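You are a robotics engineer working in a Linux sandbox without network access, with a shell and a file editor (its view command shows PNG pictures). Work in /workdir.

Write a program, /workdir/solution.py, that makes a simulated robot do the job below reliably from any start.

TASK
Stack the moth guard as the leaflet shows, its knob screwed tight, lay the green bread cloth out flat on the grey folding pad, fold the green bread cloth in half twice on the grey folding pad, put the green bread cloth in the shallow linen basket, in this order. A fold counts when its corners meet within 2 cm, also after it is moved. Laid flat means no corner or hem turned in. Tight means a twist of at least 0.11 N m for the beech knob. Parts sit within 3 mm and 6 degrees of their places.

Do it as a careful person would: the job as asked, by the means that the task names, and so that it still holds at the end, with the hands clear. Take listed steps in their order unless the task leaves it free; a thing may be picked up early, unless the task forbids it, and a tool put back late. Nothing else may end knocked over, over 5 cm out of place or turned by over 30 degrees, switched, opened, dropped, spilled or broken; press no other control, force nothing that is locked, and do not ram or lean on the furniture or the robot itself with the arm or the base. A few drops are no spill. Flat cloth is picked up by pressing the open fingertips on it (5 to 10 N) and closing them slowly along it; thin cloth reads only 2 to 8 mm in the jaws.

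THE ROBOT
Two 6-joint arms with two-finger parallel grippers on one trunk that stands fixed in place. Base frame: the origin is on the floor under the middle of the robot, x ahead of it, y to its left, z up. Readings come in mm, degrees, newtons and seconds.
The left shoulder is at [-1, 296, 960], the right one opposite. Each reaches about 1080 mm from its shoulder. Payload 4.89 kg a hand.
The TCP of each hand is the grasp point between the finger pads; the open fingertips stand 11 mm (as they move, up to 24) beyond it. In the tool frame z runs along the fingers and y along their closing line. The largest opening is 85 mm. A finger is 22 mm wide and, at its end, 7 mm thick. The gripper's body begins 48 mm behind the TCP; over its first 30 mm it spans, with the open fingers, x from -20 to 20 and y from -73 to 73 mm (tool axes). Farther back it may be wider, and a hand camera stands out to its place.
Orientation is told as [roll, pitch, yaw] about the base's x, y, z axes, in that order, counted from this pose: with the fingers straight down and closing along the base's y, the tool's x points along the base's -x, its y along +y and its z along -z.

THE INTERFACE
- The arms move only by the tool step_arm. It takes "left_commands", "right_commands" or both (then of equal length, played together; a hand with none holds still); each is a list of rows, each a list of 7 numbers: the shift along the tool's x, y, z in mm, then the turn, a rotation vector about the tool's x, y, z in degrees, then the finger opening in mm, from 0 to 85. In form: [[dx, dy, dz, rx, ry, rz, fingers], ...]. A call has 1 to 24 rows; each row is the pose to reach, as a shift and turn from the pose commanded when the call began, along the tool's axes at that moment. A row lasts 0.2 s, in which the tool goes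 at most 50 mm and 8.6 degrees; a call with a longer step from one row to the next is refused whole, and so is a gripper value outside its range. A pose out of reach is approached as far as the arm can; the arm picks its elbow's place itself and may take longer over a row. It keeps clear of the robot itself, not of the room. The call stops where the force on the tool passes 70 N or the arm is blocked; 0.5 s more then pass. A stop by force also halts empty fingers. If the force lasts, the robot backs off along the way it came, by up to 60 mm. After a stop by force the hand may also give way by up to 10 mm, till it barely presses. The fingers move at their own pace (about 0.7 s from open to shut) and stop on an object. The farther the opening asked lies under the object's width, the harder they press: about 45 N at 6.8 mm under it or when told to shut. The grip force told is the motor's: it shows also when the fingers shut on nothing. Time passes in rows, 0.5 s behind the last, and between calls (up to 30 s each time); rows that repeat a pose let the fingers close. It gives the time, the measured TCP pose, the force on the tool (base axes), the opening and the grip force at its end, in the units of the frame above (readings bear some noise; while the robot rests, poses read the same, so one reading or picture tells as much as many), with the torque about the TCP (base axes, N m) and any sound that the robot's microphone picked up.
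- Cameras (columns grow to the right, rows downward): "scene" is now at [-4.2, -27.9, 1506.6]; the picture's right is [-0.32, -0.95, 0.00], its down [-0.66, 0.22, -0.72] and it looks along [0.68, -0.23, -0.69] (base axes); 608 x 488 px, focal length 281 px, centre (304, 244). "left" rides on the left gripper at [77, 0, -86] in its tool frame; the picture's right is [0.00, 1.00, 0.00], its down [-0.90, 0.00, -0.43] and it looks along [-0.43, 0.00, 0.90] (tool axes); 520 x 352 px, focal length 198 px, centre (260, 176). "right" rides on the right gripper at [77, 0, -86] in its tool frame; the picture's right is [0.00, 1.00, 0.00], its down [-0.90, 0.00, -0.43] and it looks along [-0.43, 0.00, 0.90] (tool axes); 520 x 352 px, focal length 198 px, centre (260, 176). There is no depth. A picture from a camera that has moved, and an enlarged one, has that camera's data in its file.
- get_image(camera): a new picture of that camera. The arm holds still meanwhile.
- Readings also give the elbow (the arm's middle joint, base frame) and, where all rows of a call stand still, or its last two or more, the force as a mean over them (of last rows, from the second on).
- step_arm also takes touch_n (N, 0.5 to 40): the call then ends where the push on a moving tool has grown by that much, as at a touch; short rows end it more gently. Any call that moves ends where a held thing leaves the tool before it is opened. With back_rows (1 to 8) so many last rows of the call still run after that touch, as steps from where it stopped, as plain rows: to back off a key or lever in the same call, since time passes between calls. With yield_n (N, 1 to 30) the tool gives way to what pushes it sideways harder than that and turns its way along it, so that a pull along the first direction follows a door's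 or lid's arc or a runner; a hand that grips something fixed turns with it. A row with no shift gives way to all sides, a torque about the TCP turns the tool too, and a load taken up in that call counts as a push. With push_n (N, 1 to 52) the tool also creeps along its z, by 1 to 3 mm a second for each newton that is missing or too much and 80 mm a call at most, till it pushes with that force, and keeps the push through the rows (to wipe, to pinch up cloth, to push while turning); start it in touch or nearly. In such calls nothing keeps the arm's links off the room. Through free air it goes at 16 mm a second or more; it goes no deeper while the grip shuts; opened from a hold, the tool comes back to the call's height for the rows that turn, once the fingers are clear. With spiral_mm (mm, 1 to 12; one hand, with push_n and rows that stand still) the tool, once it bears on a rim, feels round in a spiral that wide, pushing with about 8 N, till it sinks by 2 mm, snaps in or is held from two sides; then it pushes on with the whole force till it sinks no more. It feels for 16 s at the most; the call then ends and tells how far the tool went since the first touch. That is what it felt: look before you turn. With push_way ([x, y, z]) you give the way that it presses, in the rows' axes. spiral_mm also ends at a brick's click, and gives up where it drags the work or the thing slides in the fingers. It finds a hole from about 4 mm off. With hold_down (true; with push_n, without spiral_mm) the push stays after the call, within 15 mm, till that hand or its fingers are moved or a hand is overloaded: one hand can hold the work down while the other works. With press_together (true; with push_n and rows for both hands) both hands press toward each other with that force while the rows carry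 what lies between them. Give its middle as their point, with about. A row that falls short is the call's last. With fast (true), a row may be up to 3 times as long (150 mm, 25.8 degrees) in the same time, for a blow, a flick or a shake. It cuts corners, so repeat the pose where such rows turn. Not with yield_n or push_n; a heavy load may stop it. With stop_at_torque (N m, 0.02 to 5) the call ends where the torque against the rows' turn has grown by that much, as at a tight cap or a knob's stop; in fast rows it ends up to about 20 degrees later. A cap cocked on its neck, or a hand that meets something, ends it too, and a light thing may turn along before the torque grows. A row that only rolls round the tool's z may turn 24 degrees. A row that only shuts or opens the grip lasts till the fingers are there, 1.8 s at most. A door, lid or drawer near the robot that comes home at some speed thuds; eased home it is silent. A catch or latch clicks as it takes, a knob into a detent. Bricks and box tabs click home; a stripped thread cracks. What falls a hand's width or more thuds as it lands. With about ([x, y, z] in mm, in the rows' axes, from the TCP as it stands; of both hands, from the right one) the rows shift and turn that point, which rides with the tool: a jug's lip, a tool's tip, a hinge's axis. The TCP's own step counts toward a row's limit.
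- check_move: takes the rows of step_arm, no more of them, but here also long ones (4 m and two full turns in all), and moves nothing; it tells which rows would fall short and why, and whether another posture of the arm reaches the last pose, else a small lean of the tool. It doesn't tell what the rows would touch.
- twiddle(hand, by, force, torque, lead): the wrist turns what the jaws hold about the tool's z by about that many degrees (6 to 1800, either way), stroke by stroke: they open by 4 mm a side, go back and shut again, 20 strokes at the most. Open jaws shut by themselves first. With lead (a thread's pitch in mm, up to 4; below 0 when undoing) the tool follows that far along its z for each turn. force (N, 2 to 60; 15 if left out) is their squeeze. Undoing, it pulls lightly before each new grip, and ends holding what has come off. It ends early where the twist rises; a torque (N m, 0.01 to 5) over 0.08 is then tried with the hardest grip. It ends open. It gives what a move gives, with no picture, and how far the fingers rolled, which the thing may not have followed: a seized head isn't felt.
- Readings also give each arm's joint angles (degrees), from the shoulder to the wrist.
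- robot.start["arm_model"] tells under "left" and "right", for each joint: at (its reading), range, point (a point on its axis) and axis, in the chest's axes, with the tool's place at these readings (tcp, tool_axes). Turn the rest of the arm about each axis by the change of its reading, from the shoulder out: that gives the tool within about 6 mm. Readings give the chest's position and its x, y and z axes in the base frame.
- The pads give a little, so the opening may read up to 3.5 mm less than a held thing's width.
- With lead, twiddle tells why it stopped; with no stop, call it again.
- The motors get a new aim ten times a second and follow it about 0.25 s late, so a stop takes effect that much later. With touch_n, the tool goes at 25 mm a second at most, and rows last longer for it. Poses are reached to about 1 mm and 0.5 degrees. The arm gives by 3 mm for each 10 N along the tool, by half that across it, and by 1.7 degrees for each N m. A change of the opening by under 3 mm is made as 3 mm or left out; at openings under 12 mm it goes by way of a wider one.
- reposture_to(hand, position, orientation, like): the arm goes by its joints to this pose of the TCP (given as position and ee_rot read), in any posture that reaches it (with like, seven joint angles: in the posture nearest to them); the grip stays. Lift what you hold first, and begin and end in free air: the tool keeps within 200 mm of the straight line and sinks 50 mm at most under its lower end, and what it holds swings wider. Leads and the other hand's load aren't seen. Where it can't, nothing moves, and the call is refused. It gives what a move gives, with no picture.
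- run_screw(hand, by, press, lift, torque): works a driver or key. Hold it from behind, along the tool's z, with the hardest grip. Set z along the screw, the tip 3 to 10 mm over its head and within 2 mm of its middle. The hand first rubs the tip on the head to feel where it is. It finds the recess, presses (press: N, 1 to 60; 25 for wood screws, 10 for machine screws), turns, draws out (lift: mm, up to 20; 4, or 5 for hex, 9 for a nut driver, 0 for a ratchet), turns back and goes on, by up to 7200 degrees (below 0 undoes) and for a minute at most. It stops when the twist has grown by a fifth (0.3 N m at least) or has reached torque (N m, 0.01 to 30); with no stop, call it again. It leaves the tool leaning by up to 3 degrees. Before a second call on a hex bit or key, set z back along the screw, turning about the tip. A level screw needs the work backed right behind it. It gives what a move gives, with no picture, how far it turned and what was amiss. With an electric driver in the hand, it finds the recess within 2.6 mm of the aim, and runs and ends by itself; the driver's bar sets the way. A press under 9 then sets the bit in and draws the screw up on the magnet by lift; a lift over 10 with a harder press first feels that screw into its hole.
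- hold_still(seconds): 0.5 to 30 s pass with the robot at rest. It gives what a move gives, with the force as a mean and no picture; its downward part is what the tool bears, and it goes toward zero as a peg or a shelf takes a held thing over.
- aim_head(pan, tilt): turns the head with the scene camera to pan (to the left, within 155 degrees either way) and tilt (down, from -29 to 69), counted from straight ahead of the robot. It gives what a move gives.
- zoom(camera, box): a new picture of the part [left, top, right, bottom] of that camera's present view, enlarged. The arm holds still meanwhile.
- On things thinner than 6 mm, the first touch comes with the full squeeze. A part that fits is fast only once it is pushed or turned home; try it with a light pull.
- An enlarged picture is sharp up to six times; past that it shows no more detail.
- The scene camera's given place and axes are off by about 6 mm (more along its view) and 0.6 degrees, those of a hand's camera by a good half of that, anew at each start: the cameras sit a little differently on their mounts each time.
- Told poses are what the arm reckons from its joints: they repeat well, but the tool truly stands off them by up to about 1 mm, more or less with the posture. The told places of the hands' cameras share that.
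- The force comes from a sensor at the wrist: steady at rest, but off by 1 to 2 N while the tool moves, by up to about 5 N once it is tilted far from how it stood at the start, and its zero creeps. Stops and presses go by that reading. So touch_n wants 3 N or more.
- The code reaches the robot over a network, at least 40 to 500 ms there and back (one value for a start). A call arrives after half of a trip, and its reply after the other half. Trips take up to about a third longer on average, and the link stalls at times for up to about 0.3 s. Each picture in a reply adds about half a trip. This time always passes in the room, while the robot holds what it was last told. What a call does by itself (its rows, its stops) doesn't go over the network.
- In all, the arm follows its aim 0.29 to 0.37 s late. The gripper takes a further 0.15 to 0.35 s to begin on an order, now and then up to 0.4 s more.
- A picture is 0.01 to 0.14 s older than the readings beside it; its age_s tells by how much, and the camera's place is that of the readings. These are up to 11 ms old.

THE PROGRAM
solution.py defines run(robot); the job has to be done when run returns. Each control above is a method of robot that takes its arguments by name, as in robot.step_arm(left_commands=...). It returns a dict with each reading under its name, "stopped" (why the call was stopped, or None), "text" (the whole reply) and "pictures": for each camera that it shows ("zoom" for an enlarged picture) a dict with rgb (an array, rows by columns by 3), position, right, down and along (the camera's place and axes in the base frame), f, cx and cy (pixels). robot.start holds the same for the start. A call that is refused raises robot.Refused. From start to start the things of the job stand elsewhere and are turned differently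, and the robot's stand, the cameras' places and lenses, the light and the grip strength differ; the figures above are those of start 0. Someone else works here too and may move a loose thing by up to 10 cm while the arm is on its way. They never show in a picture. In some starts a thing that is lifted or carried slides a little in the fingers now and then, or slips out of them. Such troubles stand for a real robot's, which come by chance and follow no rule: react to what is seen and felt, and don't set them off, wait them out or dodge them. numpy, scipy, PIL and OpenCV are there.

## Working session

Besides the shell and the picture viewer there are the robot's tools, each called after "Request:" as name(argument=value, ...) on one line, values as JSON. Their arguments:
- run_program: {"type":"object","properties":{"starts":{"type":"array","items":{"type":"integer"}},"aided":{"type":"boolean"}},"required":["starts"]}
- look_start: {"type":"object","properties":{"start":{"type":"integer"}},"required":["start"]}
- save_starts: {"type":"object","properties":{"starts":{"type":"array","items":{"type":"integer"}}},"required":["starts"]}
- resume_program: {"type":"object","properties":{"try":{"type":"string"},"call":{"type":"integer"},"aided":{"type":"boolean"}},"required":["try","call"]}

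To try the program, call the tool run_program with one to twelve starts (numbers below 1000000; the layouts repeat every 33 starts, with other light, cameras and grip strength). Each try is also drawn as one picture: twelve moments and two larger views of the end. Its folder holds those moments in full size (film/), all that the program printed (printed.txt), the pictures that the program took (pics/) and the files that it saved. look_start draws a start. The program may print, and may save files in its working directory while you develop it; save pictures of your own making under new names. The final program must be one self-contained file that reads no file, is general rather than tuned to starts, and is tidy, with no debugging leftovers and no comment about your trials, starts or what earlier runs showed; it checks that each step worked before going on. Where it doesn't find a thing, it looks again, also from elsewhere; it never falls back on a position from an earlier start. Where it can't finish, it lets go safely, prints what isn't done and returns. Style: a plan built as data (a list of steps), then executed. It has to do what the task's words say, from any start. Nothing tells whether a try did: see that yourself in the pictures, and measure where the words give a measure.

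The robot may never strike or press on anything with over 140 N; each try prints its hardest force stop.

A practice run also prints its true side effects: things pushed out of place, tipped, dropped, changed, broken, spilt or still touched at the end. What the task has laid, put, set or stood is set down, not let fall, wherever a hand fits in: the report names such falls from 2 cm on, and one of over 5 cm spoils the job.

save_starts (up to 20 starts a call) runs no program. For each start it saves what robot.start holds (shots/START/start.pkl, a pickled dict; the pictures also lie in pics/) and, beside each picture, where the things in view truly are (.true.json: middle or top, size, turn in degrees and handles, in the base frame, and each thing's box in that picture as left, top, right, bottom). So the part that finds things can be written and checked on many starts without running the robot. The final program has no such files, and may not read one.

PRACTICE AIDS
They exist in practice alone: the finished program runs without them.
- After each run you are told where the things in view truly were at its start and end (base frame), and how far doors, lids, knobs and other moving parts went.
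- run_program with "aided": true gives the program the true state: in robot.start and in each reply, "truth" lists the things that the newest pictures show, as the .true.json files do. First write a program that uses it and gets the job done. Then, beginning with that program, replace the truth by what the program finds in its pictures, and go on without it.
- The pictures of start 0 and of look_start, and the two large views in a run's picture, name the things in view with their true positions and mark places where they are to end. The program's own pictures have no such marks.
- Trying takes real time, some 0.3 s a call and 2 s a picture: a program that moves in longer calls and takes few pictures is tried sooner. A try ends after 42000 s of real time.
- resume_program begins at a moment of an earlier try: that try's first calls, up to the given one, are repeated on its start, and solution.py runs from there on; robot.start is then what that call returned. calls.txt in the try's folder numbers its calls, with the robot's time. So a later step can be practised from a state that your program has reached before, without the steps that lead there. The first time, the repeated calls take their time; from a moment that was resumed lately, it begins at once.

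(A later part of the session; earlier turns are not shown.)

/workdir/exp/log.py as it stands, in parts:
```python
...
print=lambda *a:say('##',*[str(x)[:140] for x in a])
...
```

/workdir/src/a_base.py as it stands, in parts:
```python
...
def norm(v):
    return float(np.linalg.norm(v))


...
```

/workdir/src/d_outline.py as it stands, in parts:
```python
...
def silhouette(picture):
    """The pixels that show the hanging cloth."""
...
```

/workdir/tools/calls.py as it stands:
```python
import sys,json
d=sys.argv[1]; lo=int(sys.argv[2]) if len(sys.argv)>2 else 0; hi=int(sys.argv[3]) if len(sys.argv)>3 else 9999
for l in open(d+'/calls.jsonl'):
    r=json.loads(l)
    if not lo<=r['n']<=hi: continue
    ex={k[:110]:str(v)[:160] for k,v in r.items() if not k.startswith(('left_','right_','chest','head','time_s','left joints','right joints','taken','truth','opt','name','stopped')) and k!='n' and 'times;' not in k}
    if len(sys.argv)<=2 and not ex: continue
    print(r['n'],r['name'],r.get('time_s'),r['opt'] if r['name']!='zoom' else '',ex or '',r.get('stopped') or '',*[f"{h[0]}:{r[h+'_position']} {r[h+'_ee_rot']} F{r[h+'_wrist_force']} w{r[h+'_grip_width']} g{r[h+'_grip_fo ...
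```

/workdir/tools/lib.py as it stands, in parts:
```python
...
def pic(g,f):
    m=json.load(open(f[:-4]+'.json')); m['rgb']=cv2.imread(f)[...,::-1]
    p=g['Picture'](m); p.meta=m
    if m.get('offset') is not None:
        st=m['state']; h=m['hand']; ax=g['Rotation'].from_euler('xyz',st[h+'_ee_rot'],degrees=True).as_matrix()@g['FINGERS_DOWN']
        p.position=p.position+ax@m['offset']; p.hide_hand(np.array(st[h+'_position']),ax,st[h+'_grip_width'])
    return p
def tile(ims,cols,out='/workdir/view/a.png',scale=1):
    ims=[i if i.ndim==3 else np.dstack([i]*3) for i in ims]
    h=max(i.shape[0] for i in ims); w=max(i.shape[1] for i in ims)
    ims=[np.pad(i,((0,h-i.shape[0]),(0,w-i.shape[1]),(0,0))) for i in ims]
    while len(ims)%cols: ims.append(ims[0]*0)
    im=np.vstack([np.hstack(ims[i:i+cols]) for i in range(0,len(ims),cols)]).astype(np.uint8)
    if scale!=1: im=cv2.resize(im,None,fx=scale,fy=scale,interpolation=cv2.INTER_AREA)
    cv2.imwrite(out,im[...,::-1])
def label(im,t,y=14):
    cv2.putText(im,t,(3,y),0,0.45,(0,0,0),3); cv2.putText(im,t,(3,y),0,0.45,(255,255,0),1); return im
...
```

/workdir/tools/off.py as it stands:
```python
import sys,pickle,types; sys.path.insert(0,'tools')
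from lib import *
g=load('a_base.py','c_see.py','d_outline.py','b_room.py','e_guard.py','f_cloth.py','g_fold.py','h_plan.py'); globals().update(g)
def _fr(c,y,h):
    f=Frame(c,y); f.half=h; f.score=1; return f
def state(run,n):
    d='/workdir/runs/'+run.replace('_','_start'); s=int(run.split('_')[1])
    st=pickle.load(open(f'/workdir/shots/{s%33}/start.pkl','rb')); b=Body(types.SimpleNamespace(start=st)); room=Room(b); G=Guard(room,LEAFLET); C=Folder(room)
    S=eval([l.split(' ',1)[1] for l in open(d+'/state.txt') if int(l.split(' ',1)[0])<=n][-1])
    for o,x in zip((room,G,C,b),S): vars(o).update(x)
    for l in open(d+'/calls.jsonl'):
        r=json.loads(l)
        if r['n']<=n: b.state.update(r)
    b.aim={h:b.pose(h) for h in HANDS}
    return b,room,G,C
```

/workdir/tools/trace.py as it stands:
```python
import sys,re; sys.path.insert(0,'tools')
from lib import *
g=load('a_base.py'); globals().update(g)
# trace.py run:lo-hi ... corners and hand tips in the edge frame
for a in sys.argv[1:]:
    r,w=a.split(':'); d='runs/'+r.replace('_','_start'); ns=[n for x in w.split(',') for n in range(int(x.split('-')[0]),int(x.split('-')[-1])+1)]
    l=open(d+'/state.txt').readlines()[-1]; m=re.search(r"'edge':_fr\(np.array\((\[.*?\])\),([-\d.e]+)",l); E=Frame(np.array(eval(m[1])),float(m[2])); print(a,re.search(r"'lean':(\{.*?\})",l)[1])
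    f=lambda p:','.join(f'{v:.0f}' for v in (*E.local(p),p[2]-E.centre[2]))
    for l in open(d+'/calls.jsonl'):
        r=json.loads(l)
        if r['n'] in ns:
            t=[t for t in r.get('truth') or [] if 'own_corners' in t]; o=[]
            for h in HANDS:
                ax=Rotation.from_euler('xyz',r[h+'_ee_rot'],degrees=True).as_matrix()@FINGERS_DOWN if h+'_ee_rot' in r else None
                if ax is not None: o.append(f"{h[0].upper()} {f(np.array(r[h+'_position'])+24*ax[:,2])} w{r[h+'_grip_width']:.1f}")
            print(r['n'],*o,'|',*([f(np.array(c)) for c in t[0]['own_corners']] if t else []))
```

Request:
run_program(starts=[847,836,854,825,745,747,734,768], aided=true)

```text
start 847: the program ran to its end; ended at 265 s after 117 calls; force stops 0; side effects: none; picture: runs/057_start847/film.png
truly, at the start (base frame, mm): moth guard foot middle [809.0, -21.0, 834.0], turned 56.0 degrees; cedar ring middle [618.0, 147.0, 762.0], turned 82.0 degrees; lavender capsule middle [814.0, 127.0, 769.0], turned -89.0 degrees; cedar ring middle [709.0, 38.0, 765.0], turned 99.0 degrees; lavender capsule middle [888.0, 128.0, 769.0], turned -89.0 degrees; cedar ring middle [738.0, 126.0, 765.0], turned -89.0 degrees; lavender capsule middle [903.0, 40.0, 769.0], turned -124.0 degrees; cedar ring middle [677.0, -75.0, 763.0], turned -89.0 degrees; beech knob middle [885.0, -22.0, 770.0], turned -89.0 degrees; green bread cloth middle [811.0, -283.0, 776.0], its own corners [[904.0, -292.0, 761.0], [837.0, -361.0, 750.0], [710.0, -303.0, 750.0], [818.0, -226.0, 809.0]], 19% lying open; basket top [762.0, -681.0, 754.0], turned -89.0 degrees; shallow linen basket middle [762.0, -681.0, 772.0], turned -89.0 degrees
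truly, at the end (base frame, mm): moth guard foot middle [809.0, -21.0, 834.0], turned 56.0 degrees; cedar ring middle [618.0, 147.0, 762.0], turned 82.0 degrees; lavender capsule middle [814.0, 127.0, 769.0], turned -89.0 degrees; cedar ring middle [709.0, 38.0, 765.0], turned 99.0 degrees; lavender capsule middle [888.0, 128.0, 769.0], turned -89.0 degrees; cedar ring middle [738.0, 126.0, 765.0], turned -89.0 degrees; lavender capsule middle [903.0, 40.0, 769.0], turned -124.0 degrees; cedar ring middle [688.0, -71.0, 763.0], turned -84.0 degrees; beech knob middle [885.0, -22.0, 770.0], turned -89.0 degrees; green bread cloth middle [787.0, -303.0, 750.0], its own corners [[601.0, -473.0, 750.0], [964.0, -491.0, 750.0], [967.0, -125.0, 750.0], [603.0, -119.0, 750.0]], 99% lying open; grey folding pad top [824.0, -298.0, 749.0], turned -89.0 degrees; basket top [762.0, -681.0, 754.0], turned -89.0 degrees; moth guard leaflet middle [1147.0, -215.0, 882.0], turned -87.0 degrees

start 836: the program ran to its end; ended at 307 s after 138 calls; force stops 0; side effects: none; picture: runs/057_start836/film.png
truly, at the start (base frame, mm): moth guard foot middle [804.0, -21.0, 827.0], turned -86.0 degrees; cedar ring middle [652.0, 157.0, 755.0], turned 162.0 degrees; lavender capsule middle [834.0, 128.0, 761.0], turned -86.0 degrees; cedar ring middle [648.0, 53.0, 756.0], turned 2.0 degrees; lavender capsule middle [760.0, 56.0, 761.0], turned 78.0 degrees; cedar ring middle [939.0, 48.0, 757.0], turned -117.0 degrees; lavender capsule middle [858.0, 66.0, 761.0], turned -34.0 degrees; cedar ring middle [666.0, -44.0, 757.0], turned -56.0 degrees; beech knob middle [968.0, -34.0, 756.0], turned -100.0 degrees; green bread cloth middle [820.0, -290.0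, 761.0], its own corners [[949.0, -280.0, 743.0], [878.0, -359.0, 742.0], [701.0, -314.0, 742.0], [809.0, -113.0, 774.0]], 36% lying open; grey folding pad top [853.0, -299.0, 741.0], turned -87.0 degrees; basket top [782.0, -666.0, 746.0], turned -89.0 degrees; moth guard board middle [800.0, 45.0, 745.0], turned -86.0 degrees; shallow linen basket middle [782.0, -666.0, 764.0], turned -89.0 degrees
truly, at the end (base frame, mm): moth guard foot middle [804.0, -21.0, 827.0], turned -86.0 degrees; cedar ring middle [652.0, 157.0, 755.0], turned 162.0 degrees; lavender capsule middle [834.0, 128.0, 761.0], turned -86.0 degrees; cedar ring middle [648.0, 53.0, 756.0], turned 2.0 degrees; lavender capsule middle [760.0, 56.0, 761.0], turned 78.0 degrees; cedar ring middle [939.0, 48.0, 757.0], turned -117.0 degrees; lavender capsule middle [858.0, 66.0, 761.0], turned -34.0 degrees; cedar ring middle [666.0, -44.0, 757.0], turned -56.0 degrees; beech knob middle [968.0, -34.0, 756.0], turned -100.0 degrees; green bread cloth middle [804.0, -285.0, 743.0], its own corners [[627.0, -464.0, 742.0], [615.0, -174.0, 750.0], [973.0, -191.0, 744.0], [991.0, -457.0, 742.0]], 88% lying open; grey folding pad top [853.0, -299.0, 741.0], turned -87.0 degrees; basket top [782.0, -666.0, 746.0], turned -89.0 degrees; moth guard leaflet middle [1163.0, -202.0, 874.0], turned -84.0 degrees

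start 854: the program ran to its end; ended at 196 s after 97 calls; force stops 0; side effects: none; picture: runs/057_start854/film.png
truly, at the start (base frame, mm): moth guard foot middle [792.0, 44.0, 825.0], turned -84.0 degrees; cedar ring middle [659.0, 182.0, 760.0], turned -84.0 degrees; lavender capsule middle [820.0, 165.0, 764.0], turned 117.0 degrees; cedar ring middle [668.0, 100.0, 760.0], turned -84.0 degrees; lavender capsule middle [894.0, 206.0, 764.0], turned -84.0 degrees; cedar ring middle [740.0, 117.0, 760.0], turned -165.0 degrees; lavender capsule middle [897.0, 152.0, 764.0], turned -175.0 degrees; cedar ring middle [675.0, -11.0, 760.0], turned 148.0 degrees; beech knob middle [884.0, 17.0, 765.0], turned 89.0 degrees; green bread cloth middle [772.0, -219.0, 766.0], its own corners [[886.0, -175.0, 746.0], [828.0, -288.0, 746.0], [671.0, -237.0, 746.0], [761.0, -64.0, 748.0]], 26% lying open; basket top [868.0, -567.0, 750.0], turned -84.0 degrees; shallow linen basket middle [868.0, -567.0, 768.0], turned -84.0 degrees
truly, at the end (base frame, mm): moth guard foot middle [792.0, 45.0, 825.0], turned -84.0 degrees; cedar ring middle [660.0, 184.0, 760.0], turned -84.0 degrees; lavender capsule middle [820.0, 166.0, 764.0], turned 117.0 degrees; cedar ring middle [668.0, 101.0, 760.0], turned -84.0 degrees; lavender capsule middle [895.0, 206.0, 764.0], turned -84.0 degrees; cedar ring middle [740.0, 118.0, 760.0], turned -165.0 degrees; lavender capsule middle [897.0, 153.0, 764.0], turned -175.0 degrees; cedar ring middle [681.0, -5.0, 760.0], turned 157.0 degrees; beech knob middle [883.0, 18.0, 765.0], turned 88.0 degrees; green bread cloth middle [829.0, -237.0, 746.0], its own corners [[985.0, -41.0, 749.0], [627.0, -78.0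, 748.0], [665.0, -425.0, 746.0], [1017.0, -401.0, 762.0]], 99% lying open; grey folding pad top [865.0, -227.0, 745.0], turned -84.0 degrees; basket top [868.0, -567.0, 750.0], turned -84.0 degrees; moth guard leaflet middle [1152.0, -59.0, 877.0], turned -80.0 degrees

start 825: the program ran to its end; ended at 260 s after 136 calls; force stops 0; side effects: none; picture: runs/057_start825/film.png
truly, at the start (base frame, mm): moth guard foot middle [761.0, -116.0, 822.0], turned -96.0 degrees; cedar ring middle [662.0, 85.0, 754.0], turned 116.0 degrees; lavender capsule middle [777.0, -36.0, 761.0], turned -61.0 degrees; cedar ring middle [609.0, -9.0, 754.0], turned -119.0 degrees; lavender capsule middle [892.0, 15.0, 761.0], turned -96.0 degrees; cedar ring middle [740.0, 32.0, 757.0], turned -96.0 degrees; lavender capsule middle [906.0, -79.0, 761.0], turned -84.0 degrees; cedar ring middle [674.0, -121.0, 757.0], turned 64.0 degrees; beech knob middle [835.0, -121.0, 763.0], turned -119.0 degrees; green bread cloth middle [778.0, -380.0, 767.0], its own corners [[874.0, -388.0, 757.0], [796.0, -458.0, 743.0], [716.0, -422.0, 754.0], [815.0, -299.0, 773.0]], 22% lying open; grey folding pad top [775.0, -399.0, 742.0], turned -96.0 degrees; basket top [708.0, -753.0, 747.0], turned -87.0 degrees
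truly, at the end (base frame, mm): moth guard foot middle [761.0, -116.0, 822.0], turned -96.0 degrees; cedar ring middle [662.0, 85.0, 754.0], turned 116.0 degrees; lavender capsule middle [777.0, -36.0, 761.0], turned -61.0 degrees; cedar ring middle [609.0, -9.0, 754.0], turned -119.0 degrees; lavender capsule middle [892.0, 15.0, 761.0], turned -96.0 degrees; cedar ring middle [740.0, 32.0, 757.0], turned -96.0 degrees; lavender capsule middle [906.0, -79.0, 761.0], turned -84.0 degrees; cedar ring middle [674.0, -121.0, 757.0], turned 64.0 degrees; beech knob middle [835.0, -121.0, 763.0], turned -119.0 degrees; green bread cloth middle [735.0, -406.0, 743.0], its own corners [[931.0, -246.0, 743.0], [571.0, -209.0, 743.0], [532.0, -561.0, 743.0], [892.0, -610.0, 743.0]], 99% lying open; grey folding pad top [775.0, -399.0, 742.0], turned -96.0 degrees; basket top [708.0, -753.0, 747.0], turned -87.0 degrees; moth guard leaflet middle [1062.0, -401.0, 875.0], turned -111.0 degrees

start 745: the program ran to its end; ended at 239 s after 119 calls; force stops 0; side effects: none; picture: runs/057_start745/film.png
truly, at the start (base frame, mm): moth guard foot middle [802.0, -36.0, 821.0], turned -96.0 degrees; cedar ring middle [702.0, 130.0, 751.0], turned -96.0 degrees; lavender capsule middle [909.0, 30.0, 755.0], turned 97.0 degrees; cedar ring middle [693.0, 46.0, 751.0], turned -96.0 degrees; lavender capsule middle [936.0, 104.0, 755.0], turned -96.0 degrees; cedar ring middle [782.0, 121.0, 751.0], turned -96.0 degrees; lavender capsule middle [802.0, 35.0, 755.0], turned 165.0 degrees; cedar ring middle [677.0, -55.0, 751.0], turned -76.0 degrees; beech knob middle [889.0, -82.0, 757.0], turned -9.0 degrees; green bread cloth middle [768.0,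 -298.0, 761.0], its own corners [[892.0, -282.0, 736.0], [799.0, -374.0, 736.0], [665.0, -330.0, 736.0], [745.0, -204.0, 785.0]], 22% lying open; basket top [705.0, -680.0, 740.0], turned -95.0 degrees; shallow linen basket middle [705.0, -680.0, 757.0], turned -95.0 degrees; moth guard board middle [810.0, 33.0, 739.0], turned -96.0 degrees
truly, at the end (base frame, mm): moth guard foot middle [805.0, -34.0, 821.0], turned -97.0 degrees; cedar ring middle [705.0, 132.0, 751.0], turned -96.0 degrees; lavender capsule middle [912.0, 32.0, 755.0], turned 97.0 degrees; cedar ring middle [696.0, 48.0, 751.0], turned -96.0 degrees; lavender capsule middle [939.0, 106.0, 755.0], turned -96.0 degrees; cedar ring middle [785.0, 123.0, 751.0], turned -96.0 degrees; lavender capsule middle [805.0, 37.0, 755.0], turned 165.0 degrees; cedar ring middle [684.0, -53.0, 751.0], turned -77.0 degrees; beech knob middle [892.0, -80.0, 757.0], turned -9.0 degrees; green bread cloth middle [782.0, -308.0, 737.0], its own corners [[634.0, -99.0, 737.0], [977.0, -168.0, 751.0], [925.0, -521.0, 736.0], [571.0, -443.0, 736.0]], 98% lying open; grey folding pad top [815.0, -315.0, 735.0], turned -96.0 degrees; basket top [705.0, -680.0, 740.0], turned -95.0 degrees; moth guard leaflet middle [1106.0, -180.0, 868.0], turned -95.0 degrees

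start 747: the program ran to its end; ended at 121 s after 69 calls; force stops 0; side effects: lc cloth is still touched; picture: runs/057_start747/film.png
truly, at the start (base frame, mm): moth guard foot middle [841.0, 27.0, 821.0], turned -167.0 degrees; cedar ring middle [670.0, 167.0, 755.0], turned -84.0 degrees; lavender capsule middle [792.0, 109.0, 759.0], turned 83.0 degrees; cedar ring middle [707.0, 72.0, 755.0], turned -41.0 degrees; lavender capsule middle [901.0, 187.0, 759.0], turned -30.0 degrees; cedar ring middle [818.0, 187.0, 755.0], turned -132.0 degrees; lavender capsule middle [900.0, 114.0, 759.0], turned -84.0 degrees; cedar ring middle [738.0, -3.0, 755.0], turned 0.0 degrees; beech knob middle [602.0, 38.0, 752.0], turned -167.0 degrees; green bread cloth middle [866.0, -220.0, 767.0], its own corners [[970.0, -179.0, 762.0], [911.0, -295.0, 740.0], [807.0, -287.0, 749.0], [863.0, -109.0, 779.0]], 20% lying open; grey folding pad top [842.0, -243.0, 740.0], turned -86.0 degrees; basket top [812.0, -631.0, 745.0], turned -97.0 degrees; moth guard board middle [790.0, 97.0, 744.0], turned -84.0 degrees
truly, at the end (base frame, mm): moth guard foot middle [841.0, 27.0, 821.0], turned -167.0 degrees; cedar ring middle [670.0, 167.0, 755.0], turned -84.0 degrees; lavender capsule middle [792.0, 109.0, 759.0], turned 83.0 degrees; cedar ring middle [707.0, 72.0, 755.0], turned -41.0 degrees; lavender capsule middle [901.0, 187.0, 759.0], turned -30.0 degrees; cedar ring middle [738.0, -3.0, 755.0], turned 0.0 degrees; beech knob middle [602.0, 38.0, 752.0], turned -167.0 degrees; green bread cloth middle [739.0, -222.0, 1111.0], its own corners [[800.0, -196.0, 1020.0], [704.0, -267.0, 1016.0], [651.0, -258.0, 1068.0], [789.0, -160.0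, 1035.0]], 14% lying open; grey folding pad top [842.0, -243.0, 740.0], turned -86.0 degrees; basket top [812.0, -631.0, 745.0], turned -97.0 degrees; moth guard leaflet middle [1102.0, -241.0, 872.0], turned -81.0 degrees; shallow linen basket middle [812.0, -631.0, 762.0], turned -97.0 degrees

start 734: the program ran to its end; ended at 279 s after 125 calls; force stops 0; side effects: none; picture: runs/057_start734/film.png
truly, at the start (base frame, mm): moth guard foot middle [757.0, 58.0, 823.0], turned -77.0 degrees; cedar ring middle [703.0, 229.0, 751.0], turned 88.0 degrees; lavender capsule middle [830.0, 219.0, 756.0], turned -89.0 degrees; cedar ring middle [730.0, 155.0, 751.0], turned 92.0 degrees; lavender capsule middle [905.0, 220.0, 756.0], turned -89.0 degrees; cedar ring middle [821.0, 153.0, 751.0], turned -23.0 degrees; lavender capsule middle [933.0, 119.0, 756.0], turned 164.0 degrees; cedar ring middle [630.0, 114.0, 749.0], turned -39.0 degrees; beech knob middle [875.0, 59.0, 757.0], turned -143.0 degrees; green bread cloth middle [778.0, -190.0, 763.0], its own corners [[895.0, -172.0, 745.0], [808.0, -272.0, 736.0], [695.0, -242.0, 747.0], [803.0, -121.0, 786.0]], 21% lying open; basket top [794.0, -571.0, 740.0], turned -87.0 degrees; shallow linen basket middle [794.0, -571.0, 758.0], turned -87.0 degrees; moth guard board middle [791.0, 134.0, 740.0], turned -89.0 degrees
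truly, at the end (base frame, mm): moth guard foot middle [757.0, 58.0, 823.0], turned -77.0 degrees; cedar ring middle [703.0, 229.0, 751.0], turned 88.0 degrees; lavender capsule middle [830.0, 219.0, 756.0], turned -89.0 degrees; cedar ring middle [730.0, 155.0, 751.0], turned 92.0 degrees; lavender capsule middle [905.0, 220.0, 756.0], turned -89.0 degrees; cedar ring middle [821.0, 153.0, 751.0], turned -23.0 degrees; lavender capsule middle [933.0, 119.0, 756.0], turned 164.0 degrees; cedar ring middle [630.0, 114.0, 749.0], turned -39.0 degrees; beech knob middle [875.0, 59.0, 757.0], turned -143.0 degrees; green bread cloth middle [783.0, -211.0, 737.0], its own corners [[603.0, -387.0, 736.0], [592.0, -53.0, 737.0], [952.0, -28.0, 743.0], [967.0, -391.0, 736.0]], 96% lying open; grey folding pad top [839.0, -209.0, 736.0], turned -89.0 degrees; basket top [794.0, -571.0, 740.0], turned -87.0 degrees; moth guard leaflet middle [1147.0, -232.0, 868.0], turned -98.0 degrees

start 768: the program ran to its end; ended at 291 s after 134 calls; force stops 0; side effects: none; picture: runs/057_start768/film.png
truly, at the start (base frame, mm): moth guard foot middle [792.0, -109.0, 822.0], turned -89.0 degrees; cedar ring middle [641.0, 54.0, 756.0], turned 32.0 degrees; lavender capsule middle [828.0, -31.0, 761.0], turned 127.0 degrees; cedar ring middle [640.0, -63.0, 755.0], turned -90.0 degrees; lavender capsule middle [866.0, 33.0, 761.0], turned 94.0 degrees; cedar ring middle [754.0, 36.0, 757.0], turned -89.0 degrees; lavender capsule middle [904.0, -37.0, 761.0], turned -89.0 degrees; cedar ring middle [663.0, -151.0, 757.0], turned -8.0 degrees; beech knob middle [859.0, -135.0, 762.0], turned 144.0 degrees; green bread cloth middle [795.0, -384.0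, 765.0], its own corners [[900.0, -347.0, 742.0], [817.0, -451.0, 742.0], [707.0, -426.0, 751.0], [827.0, -350.0, 767.0]], 22% lying open; basket top [800.0, -755.0, 747.0], turned -98.0 degrees; moth guard board middle [791.0, -43.0, 746.0], turned -89.0 degrees
truly, at the end (base frame, mm): moth guard foot middle [793.0, -108.0, 822.0], turned -89.0 degrees; cedar ring middle [642.0, 55.0, 756.0], turned 33.0 degrees; lavender capsule middle [829.0, -31.0, 761.0], turned 127.0 degrees; cedar ring middle [640.0, -62.0, 755.0], turned -90.0 degrees; lavender capsule middle [867.0, 34.0, 761.0], turned 94.0 degrees; cedar ring middle [754.0, 37.0, 757.0], turned -89.0 degrees; lavender capsule middle [904.0, -36.0, 761.0], turned -89.0 degrees; cedar ring middle [668.0, -143.0, 757.0], turned 3.0 degrees; beech knob middle [860.0, -134.0, 762.0], turned 145.0 degrees; green bread cloth middle [765.0, -396.0, 742.0], its own corners [[956.0, -228.0, 742.0], [593.0, -204.0, 742.0], [567.0, -558.0, 742.0], [926.0, -594.0, 742.0]], 99% lying open; grey folding pad top [802.0, -391.0, 741.0], turned -94.0 degrees; basket top [800.0, -755.0, 747.0], turned -98.0 degrees; moth guard leaflet middle [1080.0, -474.0, 874.0], turned -93.0 degrees
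```

```bash
cd /workdir; grep -E "SWEEPW|open|FLAT|CRASH|Miss" runs/057_*/log.txt | cut -c15-17,26-170; tail -12 runs/057_start747/log.txt | cut -c1-150
```

```text
734:[ 750|103|232s] SWEEPW 0:[-30,1] 45:[-34,23] 90:[-34,32] 0:[-32,34] -45:[-32,29] 0:[-22,39]
734:[ 766|106|236s] SWEEPW chosen 0 [-17,22]
734:[ 889|125|279s] open 0.96 [3,4,6,1] [334,366,364,363] sk2 bl6 rg5 0.93 z [2,1,1,8]
745:[ 674|97|198s] SWEEPW 0:[-29,38] 45:[7,41] 90:[6,31] 0:[-17,44] -45:[-18,51] 0:[-1,49]
745:[ 689|100|201s] SWEEPW chosen 0 [-8,40]
745:[ 800|119|239s] FLAT 0.98 [6,5,4,3] z [2,1,1,16]
747:[ 364|69|121s] CRASH take_diagonal()
747:    raise Miss("a hand did not reach its place")
747:<run_path>.Miss: a hand did not reach its place
768:[ 949|112|245s] SWEEPW 0:[106,32] 45:[100,-16] 90:[95,-44] 0:[-59,52] -45:[-30,58] 0:[7,58]
768:[ 966|115|249s] SWEEPW chosen 0 [-3,53]
768:[1093|134|291s] FLAT 0.99 [4,2,3,3] z [0,0,0,0]
825:[ 788|114|219s] SWEEPW 0:[-2,22] 45:[17,25] 90:[12,20] 0:[0,26] -45:[-7,27] 0:[5,27]
825:[ 802|117|223s] SWEEPW chosen 45 [15,14]
825:[ 903|136|260s] FLAT 0.99 [6,2,5,4] z [1,1,1,1]
836:[ 779|116|262s] SWEEPW 0:[2,-94] 45:[-2,-104] 90:[-13,-111] 0:[11,-101] -45:[90,35] 0:[72,-72]
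836:[ 795|119|266s] SWEEPW chosen -45 [21,-88]
836:[ 901|138|306s] open 0.88 [4,4,3,1] [327,364,307,369] sk17 bl4 rg8 0.00 z [9,1,1,3]
847:[ 756|95|217s] SWEEPW 0:[96,-57] 45:[111,-39] 90:[80,-95] 0:[16,53] -45:[-36,46] 0:[16,49]
847:[ 772|98|221s] SWEEPW chosen 0 [-5,39]
847:[ 887|117|264s] FLAT 0.99 [1,4,1,3] z [1,1,1,1]
854:[ 396|75|154s] SWEEPW 0:[-5,37] 45:[-3,34] 90:[5,31] 0:[21,46] -45:[8,46] 0:[38,43]
854:[ 406|78|157s] SWEEPW chosen 0 [31,34]
854:[ 525|97|196s] FLAT 0.99 [2,2,2,2] z [3,1,17,4]
    self.hand_over(taker)
    ~~~~~~~~~~~~~~^^^^^^^
  File "solution.py", line 1621, in hand_over
    self.carry(self.abreast(room.pad.at(-110, 40 + 50 * SIDES[holder], 560), min(self.span() - 15, 220), room.pad.yaw))
    ~~~~~~~~~~^^^^^^^^^^^^^^^^^^^^^^^^^^^^^^^^^^^^^^^^^^^^^^^^^^^^^^^^^^^^^^^^^^^^^^^^^^^^^^^^^^^^^^^^^^^^^^^^^^^^^^^^^
  File "solution.py", line 1405, in carry
    return self.body.travel(ways, **options)
           ~~~~~~~~~~~~~~~~^^^^^^^^^^^^^^^^^
  File "solution.py", line 304, in travel
    raise Miss("a hand did not reach its place")
<run_path>.Miss: a hand did not reach its place
```

```bash
cd /workdir && grep -v "^ \|^\[.*\] \.[pPobg]" runs/057_start747/log.txt | cut -c1-200 | head -20; python3 tools/calls.py runs/057_start747 67 69 | cut -c1-620; python3 tools/trace.py 057_747:64-69; grep -c SHORT runs/05[467]_*/log.txt runs/048_*/log.txt | grep -v ":0"
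```

```text
[  56|25|38s] .see_basket True [812,-626.7,785.4] -6.00 129.00 0.60
[  84|37|69s] .edge [-239.8,-0] 0.14 222.00 [48,48]
[  89|41|74s] .SWEEP
[ 318|66|114s] .tip [143,-76,-38]
[ 352|68|120s] SHORT left hand out of reach, approa row 15 (row 15: the arm would meet the other arm; short by 5.0 mm and 0.0 degrees)
[ 352|68|120s] took 236 l0/148 r2/109
[ 364|69|121s] SHORT left hand out of reach, approa row 1 (row 1: the arm would meet the other arm; short by 40.0 mm and 3.0 degrees)
[ 364|69|121s] CRASH take_diagonal()
<run_path>.Miss: a hand did not reach its place

67 step_arm 115.7 {}   l:[622.8,-72.1,1074.4] [0.7,-51.9,-51.4] F[0.5,0.6,0.1] w85.3 g0.0 r:[728.2,-203.2,1139.6] [0.0,0.0,45.1] F[0.1,-0.5,-0.7] w8.1 g19.6
68 step_arm 119.7 {} {'left hand out of reach, approached as far as the arm can': 'row 15 (row 15: the arm would meet the other arm; short by 5.0 mm and 0.0 degrees)', 'the left wrist leant on something, up to 5 N': ''}  l:[838.3,-323.6,977.2] [0.3,-62.2,-51.4] F[1.2,0.0,-1.4] w70.5 g0.0 r:[728.9,-203.9,1142.8] [-0.1,-0.2,45.1] F[0.5,-2.0,4.9] w8.1 g19.1
69 step_arm 121.3 {} {'left hand out of reach, approached as far as the arm can': 'row 1 (row 1: the arm would meet the other arm; short by 40.0 mm and 3.0 degrees)', 'the left wrist leant on something, up to 5 N': ''}  l:[838.1,-323.8,977.5] [0.6,-62.3,-51.6] F[1.0,0.3,0.0] w0.0 g24.0 r:[729.7,-219.6,1157.7] [-0.6,-0.4,45.6] F[0.1,-0.3,-0.9] w8.1 g18.9
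057_747:64-69 {'left':48,'right':48}
64 | 237,69,287 98,-10,264 55,22,309 155,147,288
65 L 40,168,320 w85.3 R 129,40,377 w8.1 | 237,69,287 98,-10,264 55,22,309 155,146,288
66 | 237,68,288 98,-9,263 55,23,308 155,147,288
67 L 40,168,320 w85.3 R 125,45,376 w8.1 | 233,70,288 94,-4,263 50,28,308 150,152,288
68 L 238,-101,227 w70.5 R 126,44,379 w8.1 | 200,39,274 97,-18,279 50,4,315 197,66,286
69 L 238,-101,227 w0.0 R 125,28,394 w8.1 | 197,47,281 97,-17,277 44,-4,329 189,84,296
runs/057_start747/log.txt:2
runs/048_start761/log.txt:2
runs/048_start768/log.txt:2
runs/048_start782/log.txt:2
```

```bash
cd /workdir && rm -f view/a.png; ls runs/057_start747/*lz.png | tr '\n' ' '; cat > /tmp/t.py <<'E'
import sys; sys.path.insert(0,'tools')
from off import *
ims=[]
for f in sorted(glob.glob('runs/057_start747/*lz.png'))[-6:]:
    p=pic(g,f); im=p.rgb.copy(); s=silhouette(p); im[s^ndimage.binary_erosion(s,iterations=2)]=(255,0,0); ims.append(label(im,f[-11:]))
tile(ims,3,scale=0.8)
E
python3 /tmp/t.py; grep -h SHORT runs/048_*/log.txt | cut -c1-170; cat tools/tiperr.py | head -20; grep -h "\.tip" runs/05[467]_*/log.txt | python3 -c "
import sys,numpy as np
E=np.array([eval(l.split('.tip')[1]) for l in sys.stdin]); n=np.linalg.norm(E,axis=1); print(len(n),np.percentile(n,[50,75,90,95]),E[n>60].tolist())"
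```

```text
runs/057_start747/p048_lz.png runs/057_start747/p050_lz.png runs/057_start747/p052_lz.png runs/057_start747/p055_lz.png runs/057_start747/p057_lz.png runs/057_start747/p059_lz.png runs/057_start747/p062_lz.png runs/057_start747/p064_lz.png runs/057_start747/p066_lz.png [ 336|135|274s] SHORT left hand out of reach, approa row 22 (row 22: the arm would meet the other arm; short by 38.0 mm and 0.0 degrees)
[ 344|139|288s] SHORT left hand out of reach, approa row 6 (row 6: the arm would meet the other arm; short by 5.0 mm and 1.0 degrees)
[1295|285|702s] SHORT left hand out of reach, approa row 5 (row 5: joint 3 at its end (1 is at the shoulder); short by 10.0 mm and 3.0 degrees)
[2556|480|1171s] SHORT left hand out of reach, approa row 5 (row 5: joint 3 at its end (1 is at the shoulder); short by 11.0 mm and 3.0 degrees)
[ 221|77|190s] SHORT left hand out of reach, approa row 8 (row 8: joint 3 at its end (1 is at the shoulder); short by 5.0 mm and 0.0 degrees)
[ 239|85|220s] SHORT left hand out of reach, approa row 8 (row 8: joint 3 at its end (1 is at the shoulder); short by 5.0 mm and 0.0 degrees)
import sys,re,glob,json,numpy as np
R=[]
for d in sorted(sum((glob.glob(f'runs/{a}_*') for a in sys.argv[1:]),[])):
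    C={r['n']:r for r in map(json.loads,open(d+'/calls.jsonl'))}
    z=None
    for l in open(d+'/log.txt'):
        if '.grey folding pad' in l: z=eval(l.split('pad')[1])[2]
        if '.tip' in l:
            n=int(l.split('|')[1]); e=np.array(eval(l.split('.tip')[1]))
            c=np.array([t for t in C[n]['truth'] if 'own_corners' in t][0]['own_corners']); t=[t for t in C[n]['truth'] if 'own_corners' in t][0]
            hz=max(C[n-1]['left_position'][2],C[n-1]['right_position'][2])-z
            R.append((c[:,2].min()-z,np.linalg.norm(e),d[-3:],n,hz,0))
for lo,hi in ((0,180),(180,220),(220,260),(260,300),(300,340),(340,600)):
    s=[r for r in R if lo<=r[0]<hi]; print(lo,hi,len(s),'bad',sum(r[1]>25 for r in s),[f'{r[2]}:{r[3]}/{r[1]:.0f}' for r in s if r[1]>25][:14])
print(sorted(round(r[0]) for r in R if r[4]<560))
140 [  7.38171233  34.57243195 195.42055384 261.21295313] [[191, -103, -54], [178, -106, -39], [82, -37, -36], [105, -49, -29], [82, -37, -23], [-84, 100, 224], [-251, 8, 210], [-129, 113, 179], [-160, 82, 189], [-77, 70, 247], [-180, 130, 200], [-137, 121, 197], [-180, 55, 218], [-177, 28, 206], [-188, 113, 199], [-113, 20, 172], [59, 107, 0], [90, 22, -29], [87, 15, -31], [-90, 9, -16], [179, -61, -44], [176, -69, -43], [208, -140, -56], [143, -28, -60], [143, -76, -38], [55, -39, -23]]
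```

View /workdir/view/a.png

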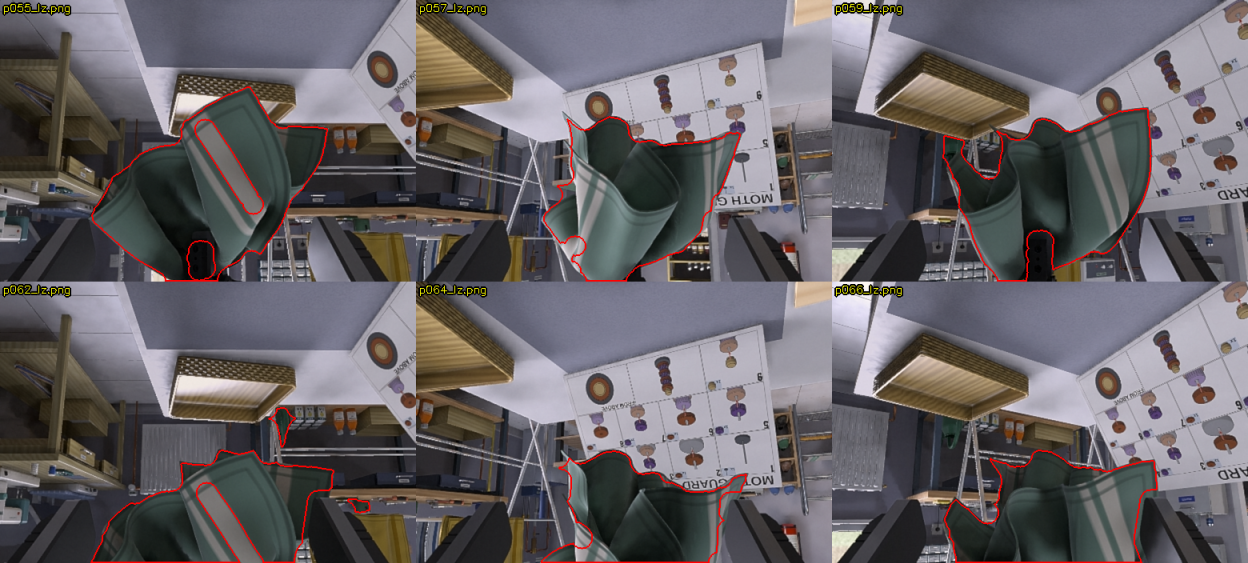

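```bash
cd /workdir && wc -l src/*.py && cat tools/final.sh tools/dev.sh
```

```text
   339 src/a_base.py
   164 src/b_room.py
   227 src/c_see.py
   189 src/d_outline.py
    61 src/dev.py
   436 src/e_guard.py
   455 src/f_cloth.py
   127 src/g_fold.py
    55 src/h_plan.py
  2053 total
#!/bin/bash
cd /workdir; tools/mk.sh src/a_base.py src/c_see.py src/d_outline.py src/b_room.py src/e_guard.py src/f_cloth.py src/g_fold.py src/h_plan.py; date
#!/bin/bash
cd /workdir; tools/mk.sh src/a_base.py src/c_see.py src/d_outline.py src/b_room.py src/e_guard.py src/f_cloth.py src/g_fold.py src/h_plan.py src/dev.py exp/log.py "$@"; date
```

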